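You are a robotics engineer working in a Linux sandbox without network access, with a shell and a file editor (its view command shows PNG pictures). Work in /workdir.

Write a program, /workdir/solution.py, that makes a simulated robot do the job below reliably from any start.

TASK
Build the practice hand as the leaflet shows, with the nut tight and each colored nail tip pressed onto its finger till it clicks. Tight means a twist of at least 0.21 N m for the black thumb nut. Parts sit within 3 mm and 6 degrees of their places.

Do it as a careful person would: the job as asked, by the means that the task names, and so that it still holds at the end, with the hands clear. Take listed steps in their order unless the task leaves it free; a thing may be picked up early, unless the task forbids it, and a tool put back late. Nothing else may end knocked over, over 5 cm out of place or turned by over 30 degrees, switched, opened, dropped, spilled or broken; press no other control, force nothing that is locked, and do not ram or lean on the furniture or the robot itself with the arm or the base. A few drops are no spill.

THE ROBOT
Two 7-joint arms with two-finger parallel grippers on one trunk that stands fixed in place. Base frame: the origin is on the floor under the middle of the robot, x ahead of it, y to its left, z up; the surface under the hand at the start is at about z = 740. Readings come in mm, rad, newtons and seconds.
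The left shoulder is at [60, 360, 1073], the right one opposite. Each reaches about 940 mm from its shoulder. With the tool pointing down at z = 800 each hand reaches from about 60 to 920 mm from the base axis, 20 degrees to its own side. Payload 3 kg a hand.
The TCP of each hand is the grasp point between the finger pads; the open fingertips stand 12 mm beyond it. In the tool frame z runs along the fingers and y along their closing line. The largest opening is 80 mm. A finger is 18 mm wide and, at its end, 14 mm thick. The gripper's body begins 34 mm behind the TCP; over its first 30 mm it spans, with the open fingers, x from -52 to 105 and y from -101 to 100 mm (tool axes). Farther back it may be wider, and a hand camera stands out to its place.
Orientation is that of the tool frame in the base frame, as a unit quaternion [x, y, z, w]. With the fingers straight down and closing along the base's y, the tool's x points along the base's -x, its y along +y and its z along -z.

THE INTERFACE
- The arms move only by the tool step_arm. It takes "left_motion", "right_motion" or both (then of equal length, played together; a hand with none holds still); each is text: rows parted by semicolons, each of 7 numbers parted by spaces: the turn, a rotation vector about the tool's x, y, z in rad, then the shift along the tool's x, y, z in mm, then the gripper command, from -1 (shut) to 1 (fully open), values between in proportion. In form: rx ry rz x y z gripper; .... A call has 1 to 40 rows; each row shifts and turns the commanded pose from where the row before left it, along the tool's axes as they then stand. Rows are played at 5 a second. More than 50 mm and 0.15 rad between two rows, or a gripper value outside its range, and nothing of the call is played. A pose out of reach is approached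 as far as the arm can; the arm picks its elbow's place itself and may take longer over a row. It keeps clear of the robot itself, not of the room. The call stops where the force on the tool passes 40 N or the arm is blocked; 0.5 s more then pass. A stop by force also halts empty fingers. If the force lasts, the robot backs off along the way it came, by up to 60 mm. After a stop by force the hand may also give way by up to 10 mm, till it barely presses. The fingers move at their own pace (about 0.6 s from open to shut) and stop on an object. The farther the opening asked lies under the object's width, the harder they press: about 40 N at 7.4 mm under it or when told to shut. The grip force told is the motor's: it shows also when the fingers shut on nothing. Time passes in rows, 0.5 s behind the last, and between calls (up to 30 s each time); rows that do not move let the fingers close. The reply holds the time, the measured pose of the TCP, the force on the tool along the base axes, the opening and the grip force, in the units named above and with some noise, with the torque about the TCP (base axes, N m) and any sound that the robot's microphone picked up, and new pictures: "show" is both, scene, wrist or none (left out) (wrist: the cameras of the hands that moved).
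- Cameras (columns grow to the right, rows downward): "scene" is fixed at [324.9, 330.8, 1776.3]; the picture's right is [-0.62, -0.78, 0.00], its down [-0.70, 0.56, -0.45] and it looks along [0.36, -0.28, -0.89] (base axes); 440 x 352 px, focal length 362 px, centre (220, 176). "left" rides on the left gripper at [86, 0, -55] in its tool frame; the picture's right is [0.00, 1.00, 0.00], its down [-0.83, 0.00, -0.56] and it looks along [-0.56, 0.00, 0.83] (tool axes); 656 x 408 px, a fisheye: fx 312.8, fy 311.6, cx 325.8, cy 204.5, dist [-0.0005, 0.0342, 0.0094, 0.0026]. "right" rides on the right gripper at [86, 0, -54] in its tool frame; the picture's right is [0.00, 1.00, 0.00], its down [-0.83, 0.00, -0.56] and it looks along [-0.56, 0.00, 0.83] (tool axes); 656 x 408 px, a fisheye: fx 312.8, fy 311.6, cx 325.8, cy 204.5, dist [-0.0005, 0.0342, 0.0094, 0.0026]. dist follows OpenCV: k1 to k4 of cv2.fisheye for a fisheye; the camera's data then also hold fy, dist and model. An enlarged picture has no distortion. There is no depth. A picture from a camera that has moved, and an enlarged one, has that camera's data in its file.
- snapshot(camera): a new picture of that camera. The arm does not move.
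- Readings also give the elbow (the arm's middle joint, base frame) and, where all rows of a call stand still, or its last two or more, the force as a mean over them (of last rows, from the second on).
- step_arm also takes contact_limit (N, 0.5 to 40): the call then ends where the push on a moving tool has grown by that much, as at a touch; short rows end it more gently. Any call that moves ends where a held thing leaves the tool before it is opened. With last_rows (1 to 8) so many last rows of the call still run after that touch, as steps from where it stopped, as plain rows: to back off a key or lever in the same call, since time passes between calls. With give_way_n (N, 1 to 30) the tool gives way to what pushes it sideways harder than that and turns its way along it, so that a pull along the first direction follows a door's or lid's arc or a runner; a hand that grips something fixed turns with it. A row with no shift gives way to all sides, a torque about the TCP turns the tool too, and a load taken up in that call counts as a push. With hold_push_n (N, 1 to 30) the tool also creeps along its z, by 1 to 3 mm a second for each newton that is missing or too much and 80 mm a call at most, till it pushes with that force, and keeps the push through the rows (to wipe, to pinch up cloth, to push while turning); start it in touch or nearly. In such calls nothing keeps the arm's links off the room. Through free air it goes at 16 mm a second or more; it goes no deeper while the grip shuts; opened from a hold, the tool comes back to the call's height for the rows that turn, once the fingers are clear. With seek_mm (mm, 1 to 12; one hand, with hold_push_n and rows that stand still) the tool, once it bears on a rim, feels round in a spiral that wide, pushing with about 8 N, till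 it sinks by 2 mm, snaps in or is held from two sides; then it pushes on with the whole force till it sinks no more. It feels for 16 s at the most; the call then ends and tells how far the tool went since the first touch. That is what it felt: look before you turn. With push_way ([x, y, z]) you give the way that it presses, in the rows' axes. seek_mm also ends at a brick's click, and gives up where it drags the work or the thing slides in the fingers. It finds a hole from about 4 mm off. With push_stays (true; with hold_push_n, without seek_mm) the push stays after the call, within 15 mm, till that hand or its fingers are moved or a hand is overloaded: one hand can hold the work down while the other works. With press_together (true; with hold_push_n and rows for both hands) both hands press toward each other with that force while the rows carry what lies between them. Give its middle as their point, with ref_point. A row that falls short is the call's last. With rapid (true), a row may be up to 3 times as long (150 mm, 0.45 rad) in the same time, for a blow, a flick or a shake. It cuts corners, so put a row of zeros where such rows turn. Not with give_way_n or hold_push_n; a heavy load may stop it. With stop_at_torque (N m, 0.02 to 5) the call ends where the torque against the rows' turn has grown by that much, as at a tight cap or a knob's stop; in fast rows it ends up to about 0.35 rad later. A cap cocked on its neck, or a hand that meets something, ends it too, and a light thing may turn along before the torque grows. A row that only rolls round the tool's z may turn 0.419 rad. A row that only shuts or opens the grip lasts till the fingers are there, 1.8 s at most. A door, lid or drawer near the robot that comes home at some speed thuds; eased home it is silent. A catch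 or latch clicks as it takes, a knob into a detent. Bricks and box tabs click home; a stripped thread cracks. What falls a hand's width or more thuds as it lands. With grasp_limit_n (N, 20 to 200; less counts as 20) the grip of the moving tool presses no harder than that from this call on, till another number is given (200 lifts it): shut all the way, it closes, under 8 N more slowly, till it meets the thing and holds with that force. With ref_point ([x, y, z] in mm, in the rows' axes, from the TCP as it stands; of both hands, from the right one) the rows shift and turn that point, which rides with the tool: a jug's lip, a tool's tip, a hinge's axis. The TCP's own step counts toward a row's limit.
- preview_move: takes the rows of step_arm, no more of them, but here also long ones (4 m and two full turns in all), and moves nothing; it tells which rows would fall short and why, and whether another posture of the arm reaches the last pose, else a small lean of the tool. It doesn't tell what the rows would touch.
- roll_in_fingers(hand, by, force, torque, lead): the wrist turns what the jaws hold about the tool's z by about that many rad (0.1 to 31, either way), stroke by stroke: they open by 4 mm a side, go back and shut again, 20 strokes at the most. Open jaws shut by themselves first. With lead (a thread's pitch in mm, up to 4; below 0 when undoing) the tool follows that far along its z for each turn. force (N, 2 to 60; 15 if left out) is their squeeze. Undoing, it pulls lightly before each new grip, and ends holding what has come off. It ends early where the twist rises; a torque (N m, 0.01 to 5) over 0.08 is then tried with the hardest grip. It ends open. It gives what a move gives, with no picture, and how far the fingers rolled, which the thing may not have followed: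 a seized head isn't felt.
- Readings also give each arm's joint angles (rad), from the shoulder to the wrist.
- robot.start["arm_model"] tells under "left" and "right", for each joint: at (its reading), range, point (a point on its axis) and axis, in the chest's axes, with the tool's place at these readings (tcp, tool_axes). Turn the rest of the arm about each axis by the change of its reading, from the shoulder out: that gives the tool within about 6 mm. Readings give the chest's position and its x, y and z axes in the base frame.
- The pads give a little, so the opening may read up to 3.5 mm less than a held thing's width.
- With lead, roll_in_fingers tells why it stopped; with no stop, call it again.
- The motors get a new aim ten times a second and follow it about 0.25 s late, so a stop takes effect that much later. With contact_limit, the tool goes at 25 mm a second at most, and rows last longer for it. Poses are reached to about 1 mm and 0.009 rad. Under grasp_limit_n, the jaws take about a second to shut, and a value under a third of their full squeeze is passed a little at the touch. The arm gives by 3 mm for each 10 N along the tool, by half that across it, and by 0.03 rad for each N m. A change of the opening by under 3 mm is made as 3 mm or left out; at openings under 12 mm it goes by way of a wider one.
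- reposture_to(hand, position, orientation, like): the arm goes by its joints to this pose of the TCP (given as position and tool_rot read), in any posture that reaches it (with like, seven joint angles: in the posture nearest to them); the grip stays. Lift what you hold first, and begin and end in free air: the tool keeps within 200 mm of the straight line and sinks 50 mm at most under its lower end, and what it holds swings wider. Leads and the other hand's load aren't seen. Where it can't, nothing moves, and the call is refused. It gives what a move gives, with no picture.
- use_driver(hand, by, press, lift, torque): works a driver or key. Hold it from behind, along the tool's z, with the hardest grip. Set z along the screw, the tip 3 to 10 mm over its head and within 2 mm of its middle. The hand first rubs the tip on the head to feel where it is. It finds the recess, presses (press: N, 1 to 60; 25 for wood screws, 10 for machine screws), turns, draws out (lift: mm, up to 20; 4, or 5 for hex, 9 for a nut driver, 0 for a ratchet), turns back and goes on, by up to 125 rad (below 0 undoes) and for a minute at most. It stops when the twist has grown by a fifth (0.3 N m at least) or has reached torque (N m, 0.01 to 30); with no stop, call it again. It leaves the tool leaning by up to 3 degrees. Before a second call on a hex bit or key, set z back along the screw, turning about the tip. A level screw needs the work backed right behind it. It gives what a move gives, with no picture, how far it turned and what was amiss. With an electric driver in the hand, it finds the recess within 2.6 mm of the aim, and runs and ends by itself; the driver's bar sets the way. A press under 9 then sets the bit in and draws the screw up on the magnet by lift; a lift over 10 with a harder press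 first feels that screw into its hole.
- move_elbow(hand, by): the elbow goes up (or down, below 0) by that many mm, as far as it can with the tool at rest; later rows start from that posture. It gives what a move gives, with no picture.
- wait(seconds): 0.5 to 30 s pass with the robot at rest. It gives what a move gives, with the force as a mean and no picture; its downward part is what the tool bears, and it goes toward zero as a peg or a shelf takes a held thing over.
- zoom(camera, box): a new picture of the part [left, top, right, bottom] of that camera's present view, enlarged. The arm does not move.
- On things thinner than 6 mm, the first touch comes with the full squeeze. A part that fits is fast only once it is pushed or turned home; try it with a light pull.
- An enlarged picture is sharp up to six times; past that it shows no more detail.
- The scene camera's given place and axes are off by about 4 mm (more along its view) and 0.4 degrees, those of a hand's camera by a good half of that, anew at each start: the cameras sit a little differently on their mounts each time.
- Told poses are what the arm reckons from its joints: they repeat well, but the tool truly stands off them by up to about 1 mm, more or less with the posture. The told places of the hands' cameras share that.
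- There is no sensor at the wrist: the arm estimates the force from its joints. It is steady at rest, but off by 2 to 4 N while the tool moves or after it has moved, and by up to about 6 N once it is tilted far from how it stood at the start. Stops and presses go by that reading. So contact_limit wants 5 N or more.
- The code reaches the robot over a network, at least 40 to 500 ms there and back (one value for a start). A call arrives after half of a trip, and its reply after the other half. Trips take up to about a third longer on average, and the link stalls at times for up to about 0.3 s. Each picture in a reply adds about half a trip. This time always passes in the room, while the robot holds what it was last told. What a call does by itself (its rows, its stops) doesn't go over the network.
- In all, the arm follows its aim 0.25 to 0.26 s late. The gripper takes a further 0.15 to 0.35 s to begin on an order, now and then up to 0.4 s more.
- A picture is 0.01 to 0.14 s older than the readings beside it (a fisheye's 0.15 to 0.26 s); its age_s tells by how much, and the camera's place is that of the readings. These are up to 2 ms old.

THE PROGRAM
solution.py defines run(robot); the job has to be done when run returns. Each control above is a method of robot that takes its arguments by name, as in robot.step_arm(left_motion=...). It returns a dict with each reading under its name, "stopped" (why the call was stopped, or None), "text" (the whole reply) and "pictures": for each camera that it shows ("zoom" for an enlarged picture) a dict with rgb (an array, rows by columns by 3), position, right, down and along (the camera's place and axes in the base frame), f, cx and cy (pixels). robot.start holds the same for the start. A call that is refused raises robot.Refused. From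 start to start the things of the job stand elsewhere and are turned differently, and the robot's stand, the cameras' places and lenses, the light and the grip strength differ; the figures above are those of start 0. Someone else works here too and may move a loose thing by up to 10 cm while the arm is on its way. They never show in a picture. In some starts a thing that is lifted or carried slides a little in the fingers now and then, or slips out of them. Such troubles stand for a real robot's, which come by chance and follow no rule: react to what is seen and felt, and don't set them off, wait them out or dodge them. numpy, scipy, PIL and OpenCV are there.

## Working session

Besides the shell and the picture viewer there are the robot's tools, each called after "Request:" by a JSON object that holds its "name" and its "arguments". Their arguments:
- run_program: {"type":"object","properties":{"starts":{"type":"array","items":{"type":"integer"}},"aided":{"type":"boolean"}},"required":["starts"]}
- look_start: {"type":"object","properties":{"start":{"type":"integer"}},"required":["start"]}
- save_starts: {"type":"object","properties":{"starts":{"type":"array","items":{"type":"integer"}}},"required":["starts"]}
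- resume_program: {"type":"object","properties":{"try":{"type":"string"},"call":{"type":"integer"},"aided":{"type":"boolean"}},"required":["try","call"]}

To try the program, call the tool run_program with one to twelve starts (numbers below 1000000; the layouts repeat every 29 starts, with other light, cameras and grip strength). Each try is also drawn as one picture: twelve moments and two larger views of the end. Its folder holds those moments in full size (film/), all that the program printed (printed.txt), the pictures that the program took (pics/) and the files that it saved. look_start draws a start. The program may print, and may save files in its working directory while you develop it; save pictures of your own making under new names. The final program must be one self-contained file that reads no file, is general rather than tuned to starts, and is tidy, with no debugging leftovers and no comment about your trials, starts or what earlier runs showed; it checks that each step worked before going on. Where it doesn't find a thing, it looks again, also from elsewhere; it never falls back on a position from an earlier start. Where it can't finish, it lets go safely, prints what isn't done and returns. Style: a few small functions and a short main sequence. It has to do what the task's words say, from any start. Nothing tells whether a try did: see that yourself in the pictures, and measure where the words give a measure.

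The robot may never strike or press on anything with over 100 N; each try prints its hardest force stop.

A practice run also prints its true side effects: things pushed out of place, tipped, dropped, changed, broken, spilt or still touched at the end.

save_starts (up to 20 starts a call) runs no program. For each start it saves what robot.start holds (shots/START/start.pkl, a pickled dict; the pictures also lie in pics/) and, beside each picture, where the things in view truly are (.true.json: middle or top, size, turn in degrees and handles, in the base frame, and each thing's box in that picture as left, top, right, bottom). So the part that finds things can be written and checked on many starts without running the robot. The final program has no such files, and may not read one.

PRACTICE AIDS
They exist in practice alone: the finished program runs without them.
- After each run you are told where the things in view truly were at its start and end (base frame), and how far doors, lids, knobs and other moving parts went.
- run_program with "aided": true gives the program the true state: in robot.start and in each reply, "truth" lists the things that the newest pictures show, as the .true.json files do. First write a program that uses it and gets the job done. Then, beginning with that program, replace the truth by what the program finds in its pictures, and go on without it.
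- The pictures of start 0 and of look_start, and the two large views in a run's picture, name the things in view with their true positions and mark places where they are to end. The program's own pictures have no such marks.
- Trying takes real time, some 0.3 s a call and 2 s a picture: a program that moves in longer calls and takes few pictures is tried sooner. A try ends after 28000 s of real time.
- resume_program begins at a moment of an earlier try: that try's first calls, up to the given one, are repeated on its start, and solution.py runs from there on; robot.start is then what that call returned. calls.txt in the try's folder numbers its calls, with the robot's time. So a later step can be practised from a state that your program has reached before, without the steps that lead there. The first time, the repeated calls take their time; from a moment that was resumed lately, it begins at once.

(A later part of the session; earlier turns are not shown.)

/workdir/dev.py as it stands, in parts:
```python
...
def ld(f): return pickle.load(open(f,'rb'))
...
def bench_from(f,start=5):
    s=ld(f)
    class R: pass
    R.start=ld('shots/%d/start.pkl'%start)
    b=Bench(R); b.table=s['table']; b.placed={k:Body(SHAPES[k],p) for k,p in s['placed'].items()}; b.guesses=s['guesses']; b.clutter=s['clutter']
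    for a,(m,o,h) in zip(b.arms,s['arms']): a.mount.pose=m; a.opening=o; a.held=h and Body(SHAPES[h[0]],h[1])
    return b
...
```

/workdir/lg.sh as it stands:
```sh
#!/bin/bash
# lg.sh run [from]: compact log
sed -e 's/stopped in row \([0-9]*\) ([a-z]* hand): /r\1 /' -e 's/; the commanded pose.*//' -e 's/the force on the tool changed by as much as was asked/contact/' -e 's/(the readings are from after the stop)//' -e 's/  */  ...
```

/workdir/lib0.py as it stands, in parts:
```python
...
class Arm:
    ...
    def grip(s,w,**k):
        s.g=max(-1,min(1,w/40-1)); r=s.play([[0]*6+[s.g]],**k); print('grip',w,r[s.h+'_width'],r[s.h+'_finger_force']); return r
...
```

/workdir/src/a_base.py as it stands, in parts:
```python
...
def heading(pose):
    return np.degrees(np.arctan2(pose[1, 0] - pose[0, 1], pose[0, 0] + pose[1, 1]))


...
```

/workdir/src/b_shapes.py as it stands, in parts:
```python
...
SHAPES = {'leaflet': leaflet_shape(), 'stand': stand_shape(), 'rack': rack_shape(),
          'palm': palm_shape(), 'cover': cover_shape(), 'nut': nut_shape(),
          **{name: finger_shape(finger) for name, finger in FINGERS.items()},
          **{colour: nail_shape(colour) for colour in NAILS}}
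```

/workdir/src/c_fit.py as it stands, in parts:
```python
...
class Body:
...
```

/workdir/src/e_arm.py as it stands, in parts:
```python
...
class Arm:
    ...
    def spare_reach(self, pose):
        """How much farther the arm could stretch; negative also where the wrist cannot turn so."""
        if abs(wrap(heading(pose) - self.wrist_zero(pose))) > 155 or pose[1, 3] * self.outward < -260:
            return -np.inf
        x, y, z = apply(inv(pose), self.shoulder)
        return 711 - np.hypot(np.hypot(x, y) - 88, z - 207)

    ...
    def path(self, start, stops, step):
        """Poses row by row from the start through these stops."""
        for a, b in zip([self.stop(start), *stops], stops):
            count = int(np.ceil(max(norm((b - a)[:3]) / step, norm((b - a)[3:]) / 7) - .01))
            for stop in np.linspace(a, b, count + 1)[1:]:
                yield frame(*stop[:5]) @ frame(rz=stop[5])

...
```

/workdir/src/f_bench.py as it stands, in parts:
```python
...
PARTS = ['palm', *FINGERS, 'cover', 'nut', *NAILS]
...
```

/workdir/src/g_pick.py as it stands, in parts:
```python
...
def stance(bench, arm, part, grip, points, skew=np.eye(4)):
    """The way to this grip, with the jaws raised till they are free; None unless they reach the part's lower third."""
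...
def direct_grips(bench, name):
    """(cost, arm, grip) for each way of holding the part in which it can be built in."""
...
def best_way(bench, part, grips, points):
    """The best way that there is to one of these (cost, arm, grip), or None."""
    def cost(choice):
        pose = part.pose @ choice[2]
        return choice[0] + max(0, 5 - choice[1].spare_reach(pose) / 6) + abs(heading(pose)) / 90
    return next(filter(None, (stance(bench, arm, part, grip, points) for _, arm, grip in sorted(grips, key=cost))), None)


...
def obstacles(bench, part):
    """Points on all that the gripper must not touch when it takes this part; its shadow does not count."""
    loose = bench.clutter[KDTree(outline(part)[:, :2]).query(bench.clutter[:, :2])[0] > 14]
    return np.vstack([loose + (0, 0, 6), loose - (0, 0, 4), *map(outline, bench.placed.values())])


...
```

```bash
cd /workdir && d=$(ls -d runs/034*48* | head -1); echo $d; ls $d; grep -n -i -E 'force|stop' $d/calls.txt | head -20; ./lg.sh $(basename $d) | grep -v best | head -150
```

```text
runs/034_start48
calls.txt
film
film.png
log.txt
pics
printed.txt
solution.py
state_cal.pkl
state_cover.pkl
state_index.pkl
state_little.pkl
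state_middle.pkl
state_nut.pkl
state_orange.pkl
state_palm.pkl
state_pink.pkl
state_purple.pkl
state_red.pkl
state_ring.pkl
state_teal.pkl
state_thumb.pkl
texts.txt
v001.pkl
v001.png
v002.pkl
v002.png
v003.pkl
v003.png
v004.pkl
v004.png
v005.pkl
v005.png
v006.pkl
v006.png
v007.pkl
v007.png
v008.pkl
v008.png
v009.pkl
v009.png
v010.pkl
v010.png
v011.pkl
v011.png
v012.pkl
v012.png
v013.pkl
v013.png
v014.pkl
v014.png
v015.pkl
v015.png
v016.pkl
v016.png
v017.pkl
v017.png
v018.pkl
v018.png
v019.pkl
v019.png
v020.pkl
v020.png
v021.pkl
v021.png
v022.pkl
v022.png
v023.pkl
v023.png
v024.pkl
v024.png
v025.pkl
v025.png
v026.pkl
v026.png
v027.pkl
v027.png
v028.pkl
v028.png
v029.pkl
v029.png
v030.pkl
v030.png
v031.pkl
v031.png
v032.pkl
v032.png
v033.pkl
v033.png
v034.pkl
v034.png
v035.pkl
v035.png
v036.pkl
v036.png
v037.pkl
v037.png
v038.pkl
v038.png
v039.pkl
v039.png
v040.pkl
v040.png
v041.pkl
v041.png
v042.pkl
v042.png
v043.pkl
v043.png
v044.pkl
v044.png
v045.pkl
v045.png
v046.pkl
v046.png
v047.pkl
v047.png
v048.pkl
v048.png
v049.pkl
v049.png
v050.pkl
v050.png
v051.pkl
v051.png
v052.pkl
v052.png
v053.pkl
v053.png
v054.pkl
v054.png
v055.pkl
v055.png
v056.pkl
v056.png
v057.pkl
v057.png
v058.pkl
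v058.png
v059.pkl
v059.png
v060.pkl
v060.png
v061.pkl
v061.png
v062.pkl
v062.png
v063.pkl
v063.png
v064.pkl
v064.png
v065.pkl
v065.png
v066.pkl
v066.png
v067.pkl
v067.png
v068.pkl
v068.png
v069.pkl
v069.png
v070.pkl
v070.png
v071.pkl
v071.png
v072.pkl
v072.png
v073.pkl
v073.png
v074.pkl
v074.png
v075.pkl
v075.png
v076.pkl
v076.png
v077.pkl
v077.png
v078.pkl
v078.png
v079.pkl
v079.png
v080.pkl
v080.png
v081.pkl
v081.png
v082.pkl
v082.png
v083.pkl
v083.png
v084.pkl
v084.png
v085.pkl
v085.png
v086.pkl
v086.png
v087.pkl
v087.png
v088.pkl
v088.png
v089.pkl
v089.png
[6] fit v3 jaws moved [-0.21 -0.36 0.88 -0. -0. 0. ] at [648.59 -31.16 878.48 0.04 0.08 0.02] sup 0.75
[6] fit v3 stand moved [ 1.29 -0.22 2.77 -0. 0. -0.05] at [691.07 -40.53 761.99 0. 0.01 0.14] sup 0.98
[8] fit v4 jaws moved [ 0.22 0.1 -0.1 -0. -0. 0. ] at [651.3 -30.26 881.6 0.09 -0.02 120.27] sup 0.91
[8] fit v4 stand moved [-0.08 1.72 0.04 0. -0.01 -0.03] at [690.98 -38.81 762.04 0.01 0. 0.11] sup 0.99
[8] cal right [ 0.01 -0.34 0.48 0.12 0.24 0.26] [690.44 -39.74 762. 0. 0.02 0.01] 0.9833795013850416 0.9122807017543859
[11] fit v5 jaws moved [-2.16 -2.17 1.02 0. 0. -0. ] at [650.13 -31.06 881.82 -0.02 -0.01 -0.01] sup 0.96
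[11] fit v5 stand moved [ 1.15 -0.61 0.09 -0. -0. -0.12] at [691.59 -40.35 762.09 0. 0.02 -0.11] sup 0.96
[13] fit v6 jaws moved [ 0.1 0.02 -0.09 0. -0. -0. ] at [ 652.17 -30.8 882. -0.02 0.46 -119.73] sup 0.93
[13] fit v6 stand moved [-0.9 -0.42 0.21 0. -0. 0.09] at [690.69 -40.77 762.3 0. 0.02 -0.02] sup 0.99
[13] cal left [ 1.94 1.28 1.72 0.14 0.08 -0.12] [691. -40.25 762.22 0.01 0.02 0.08] 0.9733520336605891 0.9310344827586207
[13] ===== find pink
[16] RACK 0 0.0 [768.23 204.19 740.31 -0. 0. -3.35]
[16] STATE cal
[16] ===== fetch_out palm
[16] ===== fetch_out index
[16] ===== fetch_out thumb
[16] ===== fetch_out little
[16] ===== fetch_out ring
[16] ===== fetch_out middle
[16] ===== fetch_out cover
[16] ===== fetch_out nut
[16] ===== build_in palm
[22] fit v9 palm moved [ 0.22 0.88 0.68 0. -0. -0.05] at [468.08 92. 740.63 -0. -0. -41.35] sup 0.99
[24] right cl9 t 54.6 [493.3, 69.9, 757.7] F [-2.3, -0.7, 1.6] w 61.9 STOP None {}
[25] fit v10 palm moved [-0.49 -0.17 -0.89 -0. -0. 0.12] at [467.59 92.19 739.74 -0. -0. -41.23] sup 0.98
[25] TRUTH palm mine-true [-0.4 0.56 -0.76] yaw -0.2 tilt 0 true [471.0, 89.0, 749.0] -131.0 [740.0, 758.0]
[25] correct [-0.89 0.55 -0.96]
[26] right cl7 t 55.9 [492.0, 70.9, 756.9] F [-2.3, -0.8, 1.5] w 61.9 STOP None {}
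[30] fit v11 stand moved [ 0.25 -0.04 -0.14 -0. -0. -0.03] at [691.25 -40.29 762.08 0. 0.02 0.05] sup 0.92
[30] measure palm slid [-0.65 0.18 0.07 0.26 0.46 -0.34] sup 0.96
[30] TRUTH palm mine-true [-0.48 0.42 -0.37] yaw 0.2 tilt 0 true [646.0, -42.0, 824.0] -91.0 [815.0, 833.0]
[32] right cl9 t 67.7 [723.1, -39.7, 825.1] F [-0.5, -0.4, 0.7] w 50.7 STOP None {}
[33] circled [ 0.03 -0.1 40.92 -0.2 -0.22 0.07] [-2.2, 0.1, 0.9]
[34] right cl9 t 76.2 [723.2, -40.1, 812.0] F [-1.4, 0.0, 0.6] w 50.7 STOP None {}
[35] circled [ 0.02 -0.05 28.22 -0.2 -0.22 0.07] [-2.1, 0.0, 0.0]
[36] right cl7 t 87.3 [723.3, -39.8, 779.2] F [-4.2, -0.3, 3.8] w 50.7 STOP None {}
[36] lower palm 1.4 left [-0.21 -0.32 0.02 0.03 -0.1 0.07] held [ 31.7 0.03 -17.36 0.71 -0.41 179.66]
[37] fit v12 stand moved [ 0.3 0.25 -0.73 -0. -0.02 -0.13] at [691.55 -40.04 761.35 -0. -0. -0.08] sup 0.83
[37] measure palm slid [-0.14 0.02 0.08 0.02 0.03 -0.01] sup 1.00
[37] TRUTH palm mine-true [ 0.59 -0.02 -0.28] yaw 0.1 tilt 0 true [695.0, -40.0, 771.0] -90.0 [762.0, 781.0]
[37] off [0.03 0.02 0.87 0.06 0.09 0.22]
[41] fit v13 stand moved [ 0.11 0.11 0.4 0. -0.02 0.25] at [691.66 -39.93 761.75 0. -0.02 0.16] sup 0.92
[41] fit v13 palm moved [-0.23 -0.26 0.32 0.07 -0.15 0.02] at [691.43 -40.19 762.08 0.07 -0.17 0.18] sup 0.99
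[41] palm OFF [-0.23 -0.26 0.32 0.07 -0.15 0.02] sup 0.99
[41] TRUTH palm mine-true [ 0.41 -0.19 -0.41] yaw 0.2 tilt 0 true [695.0, -40.0, 771.0] -90.0 [762.0, 780.0]
[41] STATE palm
[41] ===== build_in index
[46] fit v15 index moved [ 1.72 0.84 0.22 -0. 0. 0.17] at [ 743.61 -491.84 740.56 0. 0. -37.8 ] sup 0.99
[48] right cl9 t 110.3 [721.3, -475.0, 754.5] F [-2.2, -1.1, 1.7] w 31.5 STOP None {}
[49] fit v16 index moved [ 0.21 -5.23 0.12 0. 0. 4.45] at [ 740.58 -496.1 740.68 0. 0. -33.35] sup 0.09
[49] TRUTH index mine-true [-33.08 -72.84 0.53] yaw -18.4 tilt 0 true [753.0, -407.0, 749.0] -105.0 [740.0, 758.0]
[49] LOST index it has been moved
[54] colour 0.76
[56] gap 0.7 [0.91 0.18 0.02]
[56] EXAMINE index [ 775.17 -414.87 740.22 0. -0. -14.73] sup 0.97 0.95 []
[56] TRUTH index mine-true [-2.6 0.93 0.07] yaw 0.3 tilt 0 true [753.0, -407.0, 749.0] -105.0 [740.0, 758.0]
[58] fit v19 index moved [1.73 0.03 0.31 0. 0. 0.09] at [ 776.85 -415.29 740.53 0. 0. -14.64] sup 0.97
[60] right cl9 t 134.2 [750.1, -408.7, 754.9] F [-0.6, 0.4, 1.2] w 31.8 STOP None {}
[61] fit v20 index moved [-0.06 -0.39 -0.27 0. -0. -0.06] at [ 776.7 -415.65 740.27 0. -0. -14.7 ] sup 0.98
[61] TRUTH index mine-true [-1.08 0.15 0.12] yaw 0.3 tilt 0 true [753.0, -407.0, 749.0] -105.0 [740.0, 758.0]
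[66] fit v21 stand moved [-0.9 -0.1 -0.97 -0. -0. -0.15] at [690.76 -40.02 760.78 -0. -0.02 0.02] sup 1.00
[66] fit v21 palm moved [ 0.74 -0.13 0.23 -0.01 0.02 0.07] at [691.28 -40.42 761.33 0.06 -0.15 0.1 ] sup 1.00
[66] measure index slid [-0.49 -0.03 1.05 0.11 0.55 -0.15] sup 0.96
[66] TRUTH index mine-true [-0.51 0.66 0.8 ] yaw -0.1 tilt 1 true [623.0, 2.0, 791.0] -112.0 [782.0, 801.0]
[68] right cl9 t 150.8 [619.4, 1.0, 789.1] F [-2.1, -0.2, 0.7] w 16.6 STOP None {}
[69] circled [ 0.24 0.23 3.82 0.33 -0.13 0.19] [-1.4, 0.2, -0.4]
[70] right cl7 t 159.5 [619.0, 1.3, 779.9] F [-1.8, -0.3, 2.7] w 16.6 STOP None {}
[70] lower index 1.4 left [0.25 0.15 0.62 0.18 0.07 0.19] held [-28.02 0.06 -13.32 0.87 -0.18 179.85]
[71] fit v22 stand moved [-0.07 0.4 0.89 -0. 0. 0.02] at [690.69 -39.63 761.68 -0. -0.02 0.04] sup 0.97
[71] fit v22 palm moved [-0.37 0.04 0.11 -0.02 0.01 -0.06] at [690.84 -39.98 762.33 0.04 -0.14 0.05] sup 0.96
[71] measure index slid [-0.02 0.01 -0.73 0.03 -1.23 0.01] sup 0.93
[71] TRUTH index mine-true [-0.52 0.74 -0.61] yaw 0.3 tilt 0 true [622.0, 2.0, 775.0] -112.0 [766.0, 784.0]
[71] off [ 0.19 -0.39 -1.68 -0.22 1.17 0.26]
[72] right {} t 161.3 [619.1, 1.4, 778.1] F [-2.2, 0.4, 0.9] w 19.6 STOP r1 the force on the tool passed its limit at 40 N 
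[75] fit v23 stand moved [ 0.21 -0.12 -0.06 -0. -0. 0.07] at [690.9 -39.75 761.62 -0. -0.02 0.1 ] sup 0.87
[75] fit v23 index moved [ 0.47 0.06 0.49 0.16 -0.63 0.35] at [645.42 -8.82 767.17 0.1 -0.78 -21.53] sup 0.97
[75] index OFF [ 0.47 0.06 0.49 0.16 -0.63 0.35] sup 0.97
[75] TRUTH index mine-true [-1.25 0.86 0.69] yaw 0.5 tilt 0 true [623.0, 2.0, 775.0] -112.0 [766.0, 784.0]
[75] STATE index
[75] ===== build_in thumb
[80] fit v25 thumb moved [-0.02 -1. 0.31 0. -0. -0.18] at [ 797.77 -273.63 740.75 0. -0. 61.96] sup 0.95
[82] right cl9 t 178.1 [783.5, -300.3, 754.7] F [-1.6, -0.9, 1.9] w 33.3 STOP None {}
[83] fit v26 thumb moved [-0.35 0.07 -0.32 0. 0. 0.13] at [ 797.55 -273.91 740.44 0. -0. 62.08] sup 0.95
[83] TRUTH thumb mine-true [-0.88 -1.53 0.29] yaw 0.1 tilt 0 true [792.0, -291.0, 749.0] -28.0 [740.0, 758.0]
[88] fit v27 stand moved [-0.08 -0.35 -0.49 0.01 -0.01 -0.2 ] at [690.82 -40.11 761.12 0.01 -0.03 -0.09] sup 0.93
[88] fit v27 palm moved [ 0.12 -0.06 -0.65 0.06 0.08 0.54] at [691.09 -40.52 761.13 0.11 -0.07 0.47] sup 1.00
[88] measure thumb slid [-0.29 -0.02 -0.27 0.08 0.12 0.01] sup 0.93
[88] TRUTH thumb mine-true [-1.17 1.68 0.7 ] yaw 0.4 tilt 0 true [673.0, 15.0, 791.0] -148.0 [783.0, 800.0]
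[90] right cl9 t 198.5 [668.6, 28.0, 789.1] F [-2.8, -0.6, 2.0] w 17.8 STOP None {}
[91] circled [-0.17 0.67 2.24 0.32 0.13 -0.2 ] [-1.5, 0.2, -0.7]
[92] right cl7 t 207.2 [669.2, 27.9, 780.5] F [-1.3, -0.4, 5.6] w 17.8 STOP None {}
[92] lower thumb 1.4 left [-0.23 0.58 0.24 0.42 0.19 -0.26] held [ 29.59 -0. -14.59 0.08 0.12 0.01]
[93] fit v28 stand moved [-0.22 0.33 0.28 0.01 -0. 0.11] at [690.6 -39.78 761.4 0.01 -0.03 0.02] sup 0.86
[93] fit v28 palm moved [ 0.36 -0.43 -0.31 0.03 0.03 -0.25] at [691.23 -40.62 761.1 0.15 -0.04 0.34] sup 0.93
[93] measure thumb slid [-0.09 0.05 0.06 0.04 -0.1 0.04] sup 0.99
[93] TRUTH thumb mine-true [-1.93 1.84 -0.18] yaw 0.3 tilt 1 true [674.0, 16.0, 775.0] -148.0 [766.0, 784.0]
[93] off [-0.57 0.53 0.23 0.55 0.06 -0.01]
[97] fit v29 stand moved [-0.05 0.3 0.08 0.01 0. 0.05] at [690.55 -39.47 761.48 0.02 -0.03 0.07] sup 0.93
[97] fit v29 thumb moved [ 0.09 0.33 0.27 -0. -0.12 -0.01] at [685.22 2.72 766.06 0.1 -0.07 -57.62] sup 0.98
[97] thumb OFF [ 0.09 0.33 0.27 -0. -0.12 -0.01] sup 0.98
[97] TRUTH thumb mine-true [-0.79 1.53 -0.1 ] yaw 0.4 tilt 0 true [673.0, 16.0, 775.0] -148.0 [766.0, 784.0]
[97] STATE thumb
[97] ===== build_in little
[102] fit v31 little moved [ 1.11 0.88 0.12 -0. 0. 0.01] at [ 634.06 -304.99 740.68 0. 0. -59.21] sup 0.97
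[104] right cl9 t 226.0 [622.3, -284.6, 755.1] F [-0.4, 1.9, 0.5] w 30.4 STOP None {}
[105] fit v32 little moved [-0.29 0.12 -0.22 -0. -0. 0.1 ] at [ 634.02 -304.68 740.46 0. 0. -59.11] sup 0.94
[105] TRUTH little mine-true [-1.14 1.16 0.31] yaw -0.1 tilt 0 true [622.0, -290.0, 749.0] -149.0 [740.0, 758.0]
[109] fit v33 stand moved [ 0.38 -0.59 0.33 -0. -0. -0.12] at [690.93 -40.06 761.81 0.02 -0.03 -0.06] sup 0.95
[109] fit v33 palm moved [-0.41 0.56 0.62 -0. 0.01 -0.27] at [691.16 -40.35 762.13 0.15 -0.03 -0.01] sup 0.98
[109] measure little slid [-0.21 -0.03 0.26 -0.08 -0.01 0.13] sup 0.90
[109] TRUTH little mine-true [-0.83 -0.07 0.17] yaw -0.2 tilt 0 true [628.0, -84.0, 791.0] -62.0 [782.0, 800.0]
[111] right cl9 t 237.2 [624.8, -83.0, 790.2] F [-1.4, 0.6, 0.5] w 15.3 STOP None {}
[112] circled [-0.33 0.63 2.64 0.04 -0.11 -0.15] [-1.9, -0.6, 0.6]
[113] right cl7 t 245.9 [625.3, -82.7, 780.7] F [-1.8, -2.0, 4.8] w 15.3 STOP None {}
[113] lower little 1.4 left [-0.91 0.59 -0.17 0.09 0.12 -0.15] held [ -23.49 -0.1 -14.39 0.01 -0.13 -179.87]
[114] fit v34 stand moved [ 0.16 0.19 0.01 -0. -0.01 0.26] at [691.09 -39.87 761.82 0.01 -0.04 0.2 ] sup 0.89
[114] fit v34 palm moved [-0.12 -0.06 0.17 0.01 -0. 0.93] at [691.2 -40.22 762.31 0.16 -0.04 1.18] sup 0.99
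[114] measure little slid [ 0.59 -0.01 -0.62 -0.05 -0.94 -0.02] sup 0.90
[114] TRUTH little mine-true [-0.96 -0.31 -0.5 ] yaw -0.2 tilt 0 true [630.0, -84.0, 775.0] -63.0 [766.0, 784.0]
[114] off [-0.03 0.37 -1.29 -0.02 0.85 -1.35]
[118] fit v35 stand moved [ 0.03 0.05 0.27 0. -0. -0.2 ] at [691.13 -39.82 762.09 0.01 -0.04 0.01] sup 0.99
[118] fit v35 little moved [ 1.17 0.02 0.88 -0.34 -0.79 -1.19] at [646.8 -71.89 767.84 0. -0.93 26.78] sup 0.90
[118] little OFF [ 1.17 0.02 0.88 -0.34 -0.79 -1.19] sup 0.90
[118] TRUTH little mine-true [-0.07 0.08 1.38] yaw -0.2 tilt 0 true [630.0, -84.0, 775.0] -63.0 [766.0, 784.0]
[118] STATE little
[118] ===== build_in ring
[123] fit v37 ring moved [-0.59 0.99 -0. -0. 0. 0.05] at [ 613.94 -210.95 740.64 0. 0. -135.5 ] sup 0.98
[125] right cl9 t 266.7 [659.7, -166.6, 757.1] F [-2.2, 0.1, 1.3] w 29.2 STOP None {}
[126] fit v38 ring moved [ 0.32 -0.3 -0.41 -0. -0. -0.19] at [ 613.49 -210.95 740.23 0. 0. -135.7 ] sup 0.95
[126] TRUTH ring mine-true [0.66 0.61 0.08] yaw 0.3 tilt 0 true [632.0, -192.0, 749.0] 134.0 [740.0, 758.0]
[126] correct [-0.4 0.35 -0.87]
[127] right cl7 t 267.9 [659.8, -165.8, 755.5] F [-1.5, -0.7, 1.8] w 29.2 STOP None {}
[131] fit v39 stand moved [-0.62 1.25 -0.56 0. -0. 0.4 ] at [690.51 -38.57 761.53 0.02 -0.04 0.41] sup 0.84
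[131] fit v39 palm moved [ 0.22 0.26 -0.15 -0.01 -0.01 0.32] at [690.83 -38.65 761.87 0.16 -0.05 1.7 ] sup 0.97
[131] measure ring slid [ 0.05 0. -0.06 0.08 -0.69 0.11] sup 0.99
[131] TRUTH ring mine-true [-0.88 -0.39 0.35] yaw 0.2 tilt 0 true [620.0, -57.0, 791.0] -79.0 [782.0, 800.0]
[133] right cl9 t 281.3 [581.6, -64.2, 790.9] F [-1.1, -1.4, 2.1] w 13.7 STOP None {}
[134] circled [ 0.25 0.25 3.46 -0.16 -0.04 -0.11] [-1.3, -0.9, -0.3]
[135] right cl7 t 290.0 [581.5, -63.8, 781.6] F [-1.2, -0.1, 1.4] w 13.7 STOP r4 contact
[135] lower ring 1.4 left [ 0.36 0.05 0.06 -0.16 -0.04 -0.11] held [ -64.46 -0.11 -16.12 1.08 0.13 -179.89]
[136] fit v40 stand moved [ 0.8 -1.4 0.49 0. -0. -0.62] at [691.32 -39.96 762.02 0.02 -0.04 -0.21] sup 0.99
[136] fit v40 palm moved [-0.5 0.47 -0.08 0. -0. -0.17] at [691.14 -39.58 762.28 0.16 -0.06 0.91] sup 0.99
[136] measure ring slid [-0.08 -0.03 -0.03 -0.01 0.21 -0.1 ] sup 0.96
[136] TRUTH ring mine-true [-0.8 0.15 0.22] yaw -0.5 tilt 1 true [619.0, -57.0, 775.0] -78.0 [766.0, 784.0]
[136] off [-0.35 0.18 -0.23 0.23 -0.13 0.63]
[140] fit v41 stand moved [-0.1 0.26 0.02 0. -0. 0.25] at [691.22 -39.7 762.04 0.02 -0.04 0.04] sup 0.99
[140] fit v41 ring moved [ 0.37 -0.16 -0.43 -0.09 0.14 0.45] at [645.64 -50.85 766.3 0.05 0.06 11.61] sup 0.97
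[140] ring OFF [ 0.37 -0.16 -0.43 -0.09 0.14 0.45] sup 0.97
[140] TRUTH ring mine-true [-1.04 0.03 0.17] yaw -0.4 tilt 0 true [620.0, -57.0, 775.0] -78.0 [766.0, 784.0]
[140] STATE ring
```

```bash
cd /workdir && tail -5 runs/034_start48/printed.txt; grep -n -B3 -A6 'passed its limit' runs/034_start48/texts.txt | cut -c1-900 | head -60; sed -n 70,75p runs/034_start48/calls.txt | cut -c1-400; for d in runs/03[14]_* runs/028_*; do n=$(grep -c 'passed its limit' $d/texts.txt); echo -n "$d:$n "; done
```

```text
index: it has been moved; looking for it again
The hand is built.
1006-chest position: [0.0, -0.1, 1072.9]
1007-chest axes: [[1.0, 0.0, 0.0], [0.0, 1.0, 0.0], [0.0, 0.0, 1.0]]
1008-stops so far: 1, the hardest at 40 N
1009:stopped in row 1 (right hand): the force on the tool passed its limit at 40 N (the readings are from after the stop); the commanded pose is now the measured one
1010-[73] step_arm {'right_motion': '0.00000 -0.00000 0.00000 -0.00000 0.00000 -5.71429 -0.49750;'} 
1011- time_s: 163.4
1012-left_position: [460.2, 420.1, 1090.0]
1013-left_tool_rot: [0.0, 1.0, 0.001, -0.002]
1014-left_force: [-1.0, 0.8, 0.0]
1015-left_moment: [-0.14, -0.28, 0.06]
70 159.5 s step_arm
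71 159.6 s zoom
72 161.3 s step_arm
73 163.4 s step_arm
74 164.4 s step_arm
75 164.4 s zoom
runs/031_start29:0 runs/031_start30:0 runs/031_start31:0 runs/031_start32:0 runs/031_start33:0 runs/031_start34:0 runs/031_start35:2 runs/031_start36:0 runs/031_start37:0 runs/031_start38:2 runs/031_start39:0 runs/031_start40:0 runs/034_start41:0 runs/034_start42:0 runs/034_start43:0 runs/034_start44:0 runs/034_start45:0 runs/034_start46:0 runs/034_start47:0 runs/034_start48:1 runs/034_start58:0 runs/034_start59:0 runs/034_start60:0 runs/034_start61:0 runs/028_start0:0 runs/028_start1:0 runs/028_start11:1 runs/028_start13:0 runs/028_start15:0 runs/028_start16:5 runs/028_start17:0 runs/028_start18:0 runs/028_start19:0 runs/028_start2:0 runs/028_start6:0 runs/028_start7:0 
```

```bash
cd /workdir && ./lg.sh 034_start47 | grep -v best | grep -n -A28 '===== build_in purple' | cut -c1-220; for d in runs/03[14]_* runs/028_*; do ./lg.sh $(basename $d) | grep -B2 'passed its limit' | cut -c1-200; done
```

```text
315:[321] ===== build_in purple
316-[324] RACK -2 -89.8870572710932 [828.39 266.92 739.72 -0. 0. 13.13]
317-[326] fit v87 purple moved [ 0.08 -0.3 -0.61 -0. 0. -0.12] at [848.99 178.99 757.31 -0. 0. 13.02] sup 1.00
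318-[328] left cl9 t 919.1 [845.5, 178.8, 773.5] F [-0.7, 0.9, 0.9] w 29.9 STOP None {}
319-[329] fit v88 purple moved [ 0.43 0.31 0.15 0. 0. -0.26] at [849.33 179.39 757.46 -0. 0. 12.75] sup 0.96
320-[329] TRUTH purple mine-true [-0.98 -0.04 -0.72] yaw -0.2 tilt 0 true [844.0, 178.0, 762.0] -77.0 [758.0, 765.0]
321-[332] LOST purple the jaws did not get it
322-[337] socket 1.00
323-[337] colour 0.71
324-[339] gap -5.0 [-0.14 2.29 -0.58]
325-[339] EXAMINE purple [850.4 179.2 756.42 -0. -0. 19.02] sup 1.00 0.93 []
326-[339] TRUTH purple mine-true [-0.73 -0.91 -1.75] yaw 0.0 tilt 0 true [845.0, 178.0, 762.0] -71.0 [758.0, 765.0]
327-[339] RACK -2 -90.42262905429916 [821.07 264.29 738.22 -0. -0. 19.02]
328-[341] fit v91 purple moved [-0.45 0.6 0.25 0. -0. -0.02] at [849.78 179.62 756.68 -0. -0. 19. ] sup 1.00
329-[343] left cl9 t 945.9 [847.6, 179.5, 768.9] F [0.4, 1.4, -0.4] w 29.6 STOP None {}
330-[344] fit v92 purple moved [ 0.14 0.35 0.46 -0. 0. -0.11] at [849.8 180. 757.13 -0. 0. 18.88] sup 0.96
331-[344] TRUTH purple mine-true [-1.33 -0.1 -1.04] yaw -0.1 tilt 0 true [845.0, 178.0, 762.0] -71.0 [758.0, 765.0]
332-[344] correct [-1.33 -0.71 0.69]
333-[345] left cl7 t 947.8 [845.5, 178.5, 769.7] F [0.0, 0.8, 0.4] w 29.6 STOP None {}
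334-[350] fit v93 stand moved [-0.07 0.37 0.33 0. 0. 0.04] at [690.36 110.53 761.28 -0.01 0.02 0.1 ] sup 0.94
335-[350] fit v93 ring moved [-0.67 0.03 -0.16 -0. -0.01 -0.02] at [643.24 98.81 765.82 0.03 0.28 10.92] sup 0.87
336-[351] fit v94 ring moved [-0.09 -0.01 -0.04 -0. -0.01 -0.01] at [643.15 98.78 765.78 0.03 0.27 10.91] sup 0.91
337-[351] measure purple slid [-0.6 -0.06 0.42 0.13 0.14 0.1 ] sup 1.00
338-[351] TRUTH purple mine-true [-1.41 0.08 -0.47] yaw -0.2 tilt 1 true [575.0, 85.0, 807.0] -79.0 [803.0, 811.0]
339-[353] left cl9 t 966.6 [575.8, 85.7, 797.9] F [0.0, 1.0, 0.8] w 14.5 STOP None {}
340-[354] circled [-0.18 -0.44 2.42 0.2 -0.02 -0.12] [0.6, 1.0, -0.1]
341-[355] left cl7 t 975.6 [576.0, 85.1, 791.6] F [0.3, 1.2, 3.0] w 14.5 STOP None {}
342-[355] lower purple 1.4 left [-0.21 -0.77 0.81 0.2 -0.02 -0.12] held [ 2.62 -0.04 -12.56 0.13 6.14 0.11]
343-[356] left {'hold_push_n': 13} t 978.4 [576.7, 85.1, 790.3] F [-0.4, 2.5, 12.3] w 14.5 STOP None {'heard': 'snap'}
[706] left cl6 t 1842.8 [742.1, 230.5, 770.4] F [-0.5, 0.8, -0.9] w 0.0 STOP r5 contact
[706] touch [-0.21 -0.15 10.23]
[707] left {} t 1845.9 [765.7, 236.4, 770.5] F [-1.4, 0.2, 0.1] w 9.9 STOP r12 the force on the tool passed its limit at 40 N 
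--
[794] left cl6 t 2020.1 [821.9, 247.7, 771.4] F [-0.4, 0.8, -0.7] w 0.0 STOP r5 contact
[794] touch [ 0.25 0.13 10.57]
[795] left {} t 2024.0 [857.3, 259.0, 771.2] F [-0.6, 1.5, -0.4] w 3.7 STOP r16 the force on the tool passed its limit at 40 N 
[357] correct [-0.03 0.48 -1.3 ]
[358] left cl7 t 905.8 [564.2, 62.7, 762.5] F [1.3, 1.4, 0.1] w 73.8 STOP None {}
[359] left {} t 907.4 [566.2, 62.4, 768.7] F [-0.1, 1.0, 0.8] w 0.0 STOP r1 the force on the tool passed its limit at 40 N 
--
[563] fit v141 orange moved [ 0.18 0.01 -0.41 0. 0. -0.02] at [ 483.63 -114.08 740.23 -0. 0. 28.18] sup 0.93
[563] TRUTH orange mine-true [-1.08 -0.14 0.06] yaw 0.2 tilt 0 true [479.0, -117.0, 744.0] -62.0 [740.0, 747.0]
[564] left {} t 1638.1 [481.1, -116.4, 759.9] F [0.6, 1.2, 0.5] w 0.0 STOP r1 the force on the tool passed its limit at 40 N 
[71] TRUTH index mine-true [-0.52 0.74 -0.61] yaw 0.3 tilt 0 true [622.0, 2.0, 775.0] -112.0 [766.0, 784.0]
[71] off [ 0.19 -0.39 -1.68 -0.22 1.17 0.26]
[72] right {} t 161.3 [619.1, 1.4, 778.1] F [-2.2, 0.4, 0.9] w 19.6 STOP r1 the force on the tool passed its limit at 40 N 
[307] left cl7 t 802.7 [541.3, -146.2, 794.4] F [-0.3, -2.2, 3.6] w 13.6 STOP None {}
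[307] lower orange 2.4 left [ 0.15 -0.73 0.99 -0.12 0.04 -0.05] held [ 10.35 -0.35 -11.53 0.13 -15.39 0.36]
[308] left {'hold_push_n': 13} t 804.0 [541.2, -149.2, 795.3] F [0.7, -4.3, 3.5] w 6.7 STOP r4 the force on the tool passed its limit at 40 N 
[479] joint [-0.09 -0.48 -0.83 -0. 0. -0.08] sup 0.98
[479] TRUTH pink mine-true [-0.33 0.1 -0.34] yaw -0.1 tilt 0 true [653.0, 112.0, 744.0] -94.0 [740.0, 747.0]
[480] left {} t 1242.0 [657.9, 112.7, 759.9] F [1.9, -2.1, 2.3] w 14.0 STOP r1 the force on the tool passed its limit at 40 N 
--
[494] joint [-0.04 -0.03 -0.03 0. -0. 0.01] sup 0.99
[494] TRUTH pink mine-true [-0.83 0.27 0.44] yaw 0.2 tilt 0 true [655.0, 112.0, 744.0] -95.0 [740.0, 747.0]
[495] left {} t 1271.7 [658.8, 112.3, 759.9] F [0.9, 0.9, -1.7] w 0.0 STOP r1 the force on the tool passed its limit at 40 N 
--
[509] joint [ 0.03 -0.6 -1.05 -0. 0. -0.15] sup 0.99
[509] TRUTH pink mine-true [-0.97 -0.12 -0.27] yaw -0.5 tilt 0 true [655.0, 111.0, 744.0] -96.0 [740.0, 747.0]
[510] left {} t 1302.2 [658.7, 111.6, 759.8] F [-0.6, -0.7, 0.8] w 0.0 STOP r1 the force on the tool passed its limit at 40 N 
--
[524] joint [ 0.19 -0.27 -0.49 -0. -0. 0.03] sup 0.99
[524] TRUTH pink mine-true [-0.46 -0.01 0.16] yaw 0.4 tilt 0 true [655.0, 111.0, 744.0] -97.0 [740.0, 747.0]
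[525] left {} t 1332.0 [659.2, 111.4, 760.3] F [2.4, 1.3, 1.0] w 23.5 STOP r1 the force on the tool passed its limit at 40 N 
--
[595] joint [ 0.02 -0.03 -0.04 -0. 0. -0.05] sup 0.60
[595] TRUTH pink mine-true [-0.43 0.72 0.59] yaw -0.4 tilt 0 true [629.0, 110.0, 744.0] -98.0 [740.0, 747.0]
[596] left {} t 1479.3 [633.7, 111.0, 759.8] F [0.2, -0.1, 1.8] w 0.0 STOP r1 the force on the tool passed its limit at 40 N 
```

```bash
cd /workdir && cat src/x_hooks.py; cat src/y_full.py; cat dev.py; cat ed.py; cat t26.py | head -50
```

```text
# ======== dev hooks
import sys, pickle, time, traceback
np.set_printoptions(precision=2,suppress=True,linewidth=220)
_LOG=open('log.txt','a'); _N=[0,0]; _TAG=['']
def log(*a): print('[%d]'%_N[1],*a,file=_LOG,flush=True)
def _name(b): return next((k for k,s in SHAPES.items() if s is b.shape),'jaws' if b.shape.lines else 'mount')
_locate=locate
def note(view,bodies,before=None):
    if not hasattr(view,'n'):
        _N[0]+=1; view.n=_N[0]; view.fits=[]; p=view.picture
        cv2.imwrite('v%03d.png'%view.n,np.asarray(p['rgb'])[:,:,::-1])
    view.fits.append([(_name(b),p0,b.pose,b.doubt,b.support,abs(b.shape.lines[0][0,1])*2-19.2 if _name(b)=='jaws' else 0) for b,p0 in zip(bodies,before or [b.pose for b in bodies])])
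    pickle.dump(dict(pic={k:v for k,v in view.picture.items() if k!='rgb'},gripper=view.gripper,mount=view.mount.pose,fits=view.fits,tag=_TAG[0]),open('v%03d.pkl'%view.n,'wb'))
_Q=[0]
def locate(view,bodies):
    before=[b.pose for b in bodies]; _locate(view,bodies); note(view,bodies,before)
    if not _Q[0]:
      for b,p0 in zip(bodies,before):
        if any(b.doubt): log('  fit v%d'%view.n,_name(b),'moved',vector(inv(p0)@b.pose),'at',vector(b.pose),'sup %.2f'%b.support)
_best_fit=best_fit
def best_fit(view,shape,poses,doubt,others):
    _Q[0]=1; b=_best_fit(view,shape,poses,doubt,others); _Q[0]=0
    if b: note(view,[b,*others]); log('  best v%d'%view.n,_name(b),'of',len(poses),'at',vector(b.pose),'sup %.2f'%b.support)
    return b
_TR={}
_TN={'palm':'practice hand palm','cover':'practice hand cover','nut':'black thumb nut','thumb':'practice thumb',**{k:'practice %s finger'%k for k in('index','middle','ring','little')},**{c:c+' nail tip' for c in NAILS}}
def truth(name,pose):
    t=_TR.get(_TN[name])
    if t:
        s=SHAPES[name]; V=np.vstack(s.solids+s.blocks); c=apply(pose,(V.min(0)+V.max(0))/2)
        log('   TRUTH',name,'mine-true',c-t['centre'],'yaw %.1f'%wrap(heading(pose)-t['yaw']-90),'tilt',t['tilt'],'true',t['centre'],t['yaw'],t['foot_top_z'])
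class Spy:
    def __init__(s,r): s.r=r; s.start=r.start; s.Refused=r.Refused
    def __getattr__(s,k):
        def f(**kw):
            out=getattr(s.r,k)(**kw); _N[1]+=1
            for t in out.get('truth') or []: _TR[t['name']]=t
            h='left' if 'left_motion' in kw or kw.get('hand')=='left' else 'right'
            if k in('step_arm','roll_in_fingers'):
                extra={a:b for a,b in out.items() if not a.startswith(('left','right','chest','pictures','text','time_s','stopped','stops so','truth'))}
                opt={a:b for a,b in kw.items() if 'motion' not in a}
                if out['stopped'] or opt or extra or 'sound' in out['text'] or 'heard' in out['text']: log('   ',k,h,opt,'t',out['time_s'],out[h+'_position'],'F',out[h+'_force'],'w',out[h+'_width'],'STOP',out['stopped'],extra)
                s.last=out
            with open('texts.txt','a') as t: print('[%d]'%_N[1],k,{a:str(b)[:60] for a,b in kw.items()},'\n',out.get('text','') if k!='zoom' else '',file=t)
            return out
        return f
def dump(bench,tag):
    pickle.dump(dict(table=bench.table,placed={k:b.pose for k,b in bench.placed.items()},guesses=bench.guesses,clutter=bench.clutter,arms=[(a.mount.pose,a.opening,a.held and (_name(a.held),a.held.pose)) for a in bench.arms]),open('state_%s.pkl'%tag,'wb')); log('STATE',tag)
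def restore(bench,f):
    s=pickle.load(open(f,'rb')); bench.table=s['table']; bench.placed={k:Body(SHAPES[k],p) for k,p in s['placed'].items()}; bench.guesses=s['guesses']; bench.clutter=s['clutter']
    for a,(m,o,h) in zip(bench.arms,s['arms']): a.mount.pose=m; a.opening=o; a.held=h and Body(SHAPES[h[0]],h[1])
def resumed(robot,state,start):
    spy=Spy(robot); s0=pickle.load(open('/workdir/shots/%d/start.pkl'%start,'rb')); spy.start={**s0,**{k:v for k,v in robot.start.items() if k not in('pictures','arm_model')}}
    bench=Bench(spy); restore(bench,'/workdir/runs/'+state); return spy,bench
def save(view,tag):
    _TAG[0]=tag; view.n=_N[0]=_N[0]+1; p=view.picture
    cv2.imwrite('v%03d.png'%view.n,np.asarray(p['rgb'])[:,:,::-1])
    pickle.dump(dict(pic={k:v for k,v in p.items() if k!='rgb'},gripper=view.gripper,mount=view.mount.pose,fits=[[]],tag=tag),open('v%03d.pkl'%view.n,'wb')); view.fits=[]
def tb():
    e=sys.exc_info(); return repr(e[1])[:120]+' @ '+' > '.join('%s:%d'%(f.name,f.lineno) for f in traceback.extract_tb(e[2]))
_run=run
def _end(bench):
    if 'pink' in bench.placed: log('DONE')
def run(robot):
    try: _run(Spy(robot))
    except Exception: log('CRASH',tb()); raise
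import glob,pickle,json,time,sys,os
for f in sorted(glob.glob('/workdir/src/[a-w]_*.py')): exec(compile(open(f).read(),f,'exec'))
np.set_printoptions(precision=2,suppress=True,linewidth=200)
def log(*a): pass
def truth(*a): pass
def ld(f): return pickle.load(open(f,'rb'))
def mk(f,mount=None):
    p=ld(f); v=View(p,p['pose'][:3,3] if 'pose' in p else p['tcp'],mount or Body(None,CAMERA.copy())); v.name=f; return v
def draw(v,bodies,marks=False):
    im=np.ascontiguousarray(np.asarray(v.picture['rgb'])[:,:,::-1]).copy()
    for b in bodies:
        if not (b.shape.lines or b.shape.solids): continue
        for u in v.pixels(apply(b.pose,edges(v,b,bodies)[0])): cv2.circle(im,(int(u[0]*16),int(u[1]*16)),14,(0,255,0) if any(b.doubt) else (255,255,0),-1,cv2.LINE_AA,4)
    im=im[::-1,::-1].copy(); cv2.putText(im,getattr(v,'name','')[-30:]+' '+' '.join('%.2f'%b.support for b in bodies if any(b.doubt)),(3,14),0,.55,(0,255,255),1); return im
def show(ims,cols=3,f='v/m.png',s=1):
    H=max(i.shape[0] for i in ims);W=max(i.shape[1] for i in ims)
    M=np.zeros((H*((len(ims)+cols-1)//cols),W*cols,3),np.uint8)
    for k,i in enumerate(ims): M[k//cols*H:k//cols*H+i.shape[0],k%cols*W:k%cols*W+i.shape[1]]=i
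    cv2.imwrite(f,cv2.resize(M,None,fx=s,fy=s,interpolation=cv2.INTER_AREA))
TN={'palm':'practice hand palm','cover':'practice hand cover','nut':'black thumb nut','thumb':'practice thumb',**{k:'practice %s finger'%k for k in('index','middle','ring','little')},**{c:c+' nail tip' for c in NAILS}}
def true_pose(T,n):
    t=T[TN[n]]; c=t['centre']; yaw=t['yaw']+90; s=SHAPES[n]; V=np.vstack(s.solids+s.blocks); m=(V.min(0)+V.max(0))/2
    return frame(c[0],c[1],758 if n in NAILS else 740,rz=yaw)@frame(-m[0],-m[1])
def jawmount(d,s):
    v=mk(d+'/jawz_%s.pkl'%s); b=Body(jaws_shape(v.picture['width']),v.gripper.copy(),(3,3,3,.01,.01,.01)); locate(v,[b]); return Body(None,inv(b.pose)@v.gripper@CAMERA)
def pic(f,mount=None):
    """View from a run's pics/NNN_x.png"""
    p=json.load(open(f[:-4]+'.json')); p['rgb']=cv2.imread(f)[:,:,::-1]
    cam=np.eye(4); cam[:3,:3]=Rotation.from_matrix(np.column_stack([p[a] for a in('right','down','along')])).as_matrix(); cam[:3,3]=p['position']
    v=View(p,(cam@inv(CAMERA))[:3,3],Body(None,CAMERA.copy() if mount is None else mount)); v.name=f; return v
def bench_from(f,start=5):
    s=ld(f)
    class R: pass
    R.start=ld('shots/%d/start.pkl'%start)
    b=Bench(R); b.table=s['table']; b.placed={k:Body(SHAPES[k],p) for k,p in s['placed'].items()}; b.guesses=s['guesses']; b.clutter=s['clutter']
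    for a,(m,o,h) in zip(b.arms,s['arms']): a.mount.pose=m; a.opening=o; a.held=h and Body(SHAPES[h[0]],h[1])
    return b
def vload(d,n,k=-1,before=False):
    s=ld('%s/v%03d.pkl'%(d,n)); p=dict(s['pic']); p['rgb']=cv2.imread('%s/v%03d.png'%(d,n))[:,:,::-1]
    v=View(p,s['gripper'][:3,3],Body(Shape(),s['mount'])); v.name='%s v%d %s'%(d[-12:],n,s['tag'])
    bs=[]
    for nm,p0,p1,db,sup,op in s['fits'][k]:
        b=Body(jaws_shape(op) if nm=='jaws' else SHAPES[nm],p0 if before else p1,db,sup); b.name=nm; bs.append(b)
    return v,bs
def sub(f,a,b):
    s=open(f).read(); assert s.count(a)==1,(f,a,s.count(a)); open(f,'w').write(s.replace(a,b))
def between(f,a,b,new):
    s=open(f).read(); i=s.index(a); j=s.index(b,i); open(f,'w').write(s[:i]+new+s[j:])
A,B,C,D,E,F,G,H=['src/%s.py'%n for n in 'a_base b_shapes c_fit d_spot e_arm f_bench g_pick h_build'.split()]
from dev import *
def log(*a): print(*a)
for s,name,p in [(1,'teal',[820.16,126.78,753.5,179.58,12.23,0]),(1,'orange',[909.45,236.04,740.46,0,0,-51.56]),(6,'red',[759.14,350.8,745.84,0,0,-14.07]),(9,'teal',[742.59,166.75,745.86,0,0,-7.66]),(9,'orange',[765.3,227.21,746.06,0,0,-6.59]),(13,'teal',[843.7,247.45,745.65,0,0,10.63]),(13,'orange',[849.65,380.68,743.61,-0.77,-10.44,14.23]),(3,'orange',[636.18,438.93,750.86,154.89,74.53,34.19])]:
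    b=bench_from('runs/032_start%d/state_cal.pkl'%s,s); part=Body(SHAPES[name],frame(*p)); b.guesses[name]=[part.pose]; t=time.time()
    r=next(free_strokes(b,name,part,obstacles(b,part)),None); print(s,name,r is not None,'%.1f'%(time.time()-t))
```

```bash
cd /workdir && cat > t27.py <<'EOF'
from dev import *
def best_way2(bench, part, grips, points):
    def cost(bias, way):
        pose = part.pose @ way.grip
        return bias + max(0, 5 - way.arm.spare_reach(pose) / 6) + abs(heading(pose)) / 90 + 3 * (way.pose - pose)[2, 3]
    ways = [(bias, stance(bench, arm, part, grip, points)) for bias, arm, grip in grips]
    return min(((cost(bias, way), way) for bias, way in ways if way), key=lambda pair: pair[0], default=(0, None))[1]
def d(part,w):
    if not w: return 'none'
    p=part.pose@w.grip
    return '%s pitch %3.0f yaw %4.0f lift %.0f open %.0f'%(w.arm.side[0],np.degrees(np.arcsin(w.grip[2,0])),heading(w.grip),(w.pose-p)[2,3],w.opening)
for run in sorted(glob.glob('runs/034_*')+glob.glob('runs/028_*')):
    s=int(run.split('start')[1])%29
    for prev,name in zip(['cal']+PARTS,PARTS):
        f=run+'/state_%s.pkl'%prev; f2=run+'/state_%s.pkl'%name
        if not os.path.exists(f2): continue
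        b=bench_from(f,5); g=ld(f2)['guesses'][name]
        part=Body(SHAPES[name],g[0]); pts=obstacles(b,part); gr=list(direct_grips(b,name))
        t=time.time(); a=d(part,best_way(b,part,gr,pts)); t1=time.time()-t; t=time.time(); c=d(part,best_way2(b,part,gr,pts)); t2=time.time()-t
        if a!=c or 'lift 0' not in a: print(run[5:],name,'z %.0f'%part.pose[2,3],'|',a,'|',c,'%.1f %.1f'%(t1,t2))
EOF
time python3 t27.py
```

```text
028_start0 cover z 740 | l pitch   0 yaw  180 lift 1 open 64 | l pitch   0 yaw  180 lift 1 open 64 0.0 0.1
028_start0 purple z 740 | l pitch   0 yaw    0 lift 1 open 30 | l pitch   0 yaw    0 lift 1 open 30 0.0 1.0
028_start1 palm z 741 | none | none 0.0 0.0
028_start1 cover z 741 | r pitch   0 yaw  180 lift 1 open 64 | r pitch   0 yaw  180 lift 1 open 64 0.0 0.1
028_start1 teal z 758 | l pitch   3 yaw    0 lift 1 open 30 | l pitch   3 yaw    0 lift 1 open 30 0.0 0.1
028_start1 orange z 741 | r pitch   0 yaw    0 lift 1 open 30 | r pitch   0 yaw    0 lift 1 open 30 0.0 0.8
028_start11 cover z 740 | l pitch   0 yaw  180 lift 1 open 64 | l pitch   0 yaw  180 lift 1 open 64 0.0 0.2
028_start11 orange z 741 | l pitch   0 yaw    0 lift 1 open 30 | l pitch   0 yaw    0 lift 1 open 30 0.0 1.1
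028_start13 cover z 739 | l pitch   0 yaw  180 lift 1 open 64 | l pitch   0 yaw  180 lift 1 open 64 0.0 0.1
028_start15 cover z 740 | l pitch   0 yaw  180 lift 1 open 64 | l pitch   0 yaw  180 lift 1 open 64 0.0 0.1
028_start17 cover z 741 | none | none 0.1 0.1
028_start17 red z 740 | l pitch   0 yaw    0 lift 1 open 30 | l pitch   0 yaw    0 lift 1 open 30 0.0 0.3
028_start18 index z 741 | none | none 0.0 0.0
028_start18 red z 740 | l pitch   0 yaw    0 lift 1 open 30 | l pitch   0 yaw    0 lift 1 open 30 0.0 0.9
028_start18 purple z 758 | l pitch -12 yaw  180 lift 1 open 30 | l pitch -12 yaw  180 lift 1 open 30 0.2 0.2
028_start19 ring z 741 | r pitch   0 yaw  180 lift 1 open 29 | r pitch   0 yaw  180 lift 1 open 29 0.0 0.1
028_start2 cover z 740 | l pitch  -3 yaw  180 lift 1 open 64 | l pitch  -3 yaw  180 lift 1 open 64 0.0 0.1
028_start6 cover z 739 | l pitch   0 yaw  180 lift 1 open 64 | l pitch   0 yaw  180 lift 1 open 64 0.0 0.1
028_start7 palm z 740 | none | none 0.0 0.0
034_start41 cover z 740 | l pitch  -9 yaw  180 lift 2 open 64 | l pitch  -9 yaw  180 lift 2 open 64 0.0 0.0
034_start42 cover z 740 | l pitch   0 yaw  180 lift 1 open 64 | l pitch   0 yaw  180 lift 1 open 64 0.0 0.2
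034_start42 red z 758 | l pitch   9 yaw    0 lift 1 open 30 | l pitch   9 yaw    0 lift 1 open 30 0.0 0.1
034_start43 index z 740 | r pitch   0 yaw  180 lift 1 open 32 | r pitch   0 yaw  180 lift 1 open 32 0.0 0.1
034_start43 cover z 740 | l pitch   0 yaw  180 lift 2 open 64 | l pitch   0 yaw  180 lift 2 open 64 0.0 0.1
034_start44 palm z 740 | none | none 0.0 0.0
034_start44 thumb z 740 | none | none 0.1 0.1
034_start44 purple z 740 | l pitch   0 yaw    0 lift 1 open 30 | l pitch   0 yaw    0 lift 1 open 30 0.0 1.1
034_start46 cover z 740 | none | none 0.1 0.1
034_start47 palm z 739 | none | none 0.0 0.0
034_start47 cover z 740 | none | none 0.1 0.1
034_start48 ring z 741 | r pitch   0 yaw  180 lift 2 open 29 | r pitch   0 yaw  180 lift 2 open 29 0.0 0.1
034_start48 cover z 740 | l pitch   0 yaw  180 lift 1 open 64 | l pitch   0 yaw  180 lift 1 open 64 0.0 0.1
034_start58 cover z 739 | l pitch   0 yaw  180 lift 1 open 64 | l pitch   0 yaw  180 lift 1 open 64 0.0 0.1
034_start59 palm z 739 | none | none 0.0 0.0
034_start61 ring z 741 | none | none 0.0 0.0
real	1m56.236s
user	1m54.376s
sys	0m0.315s
```

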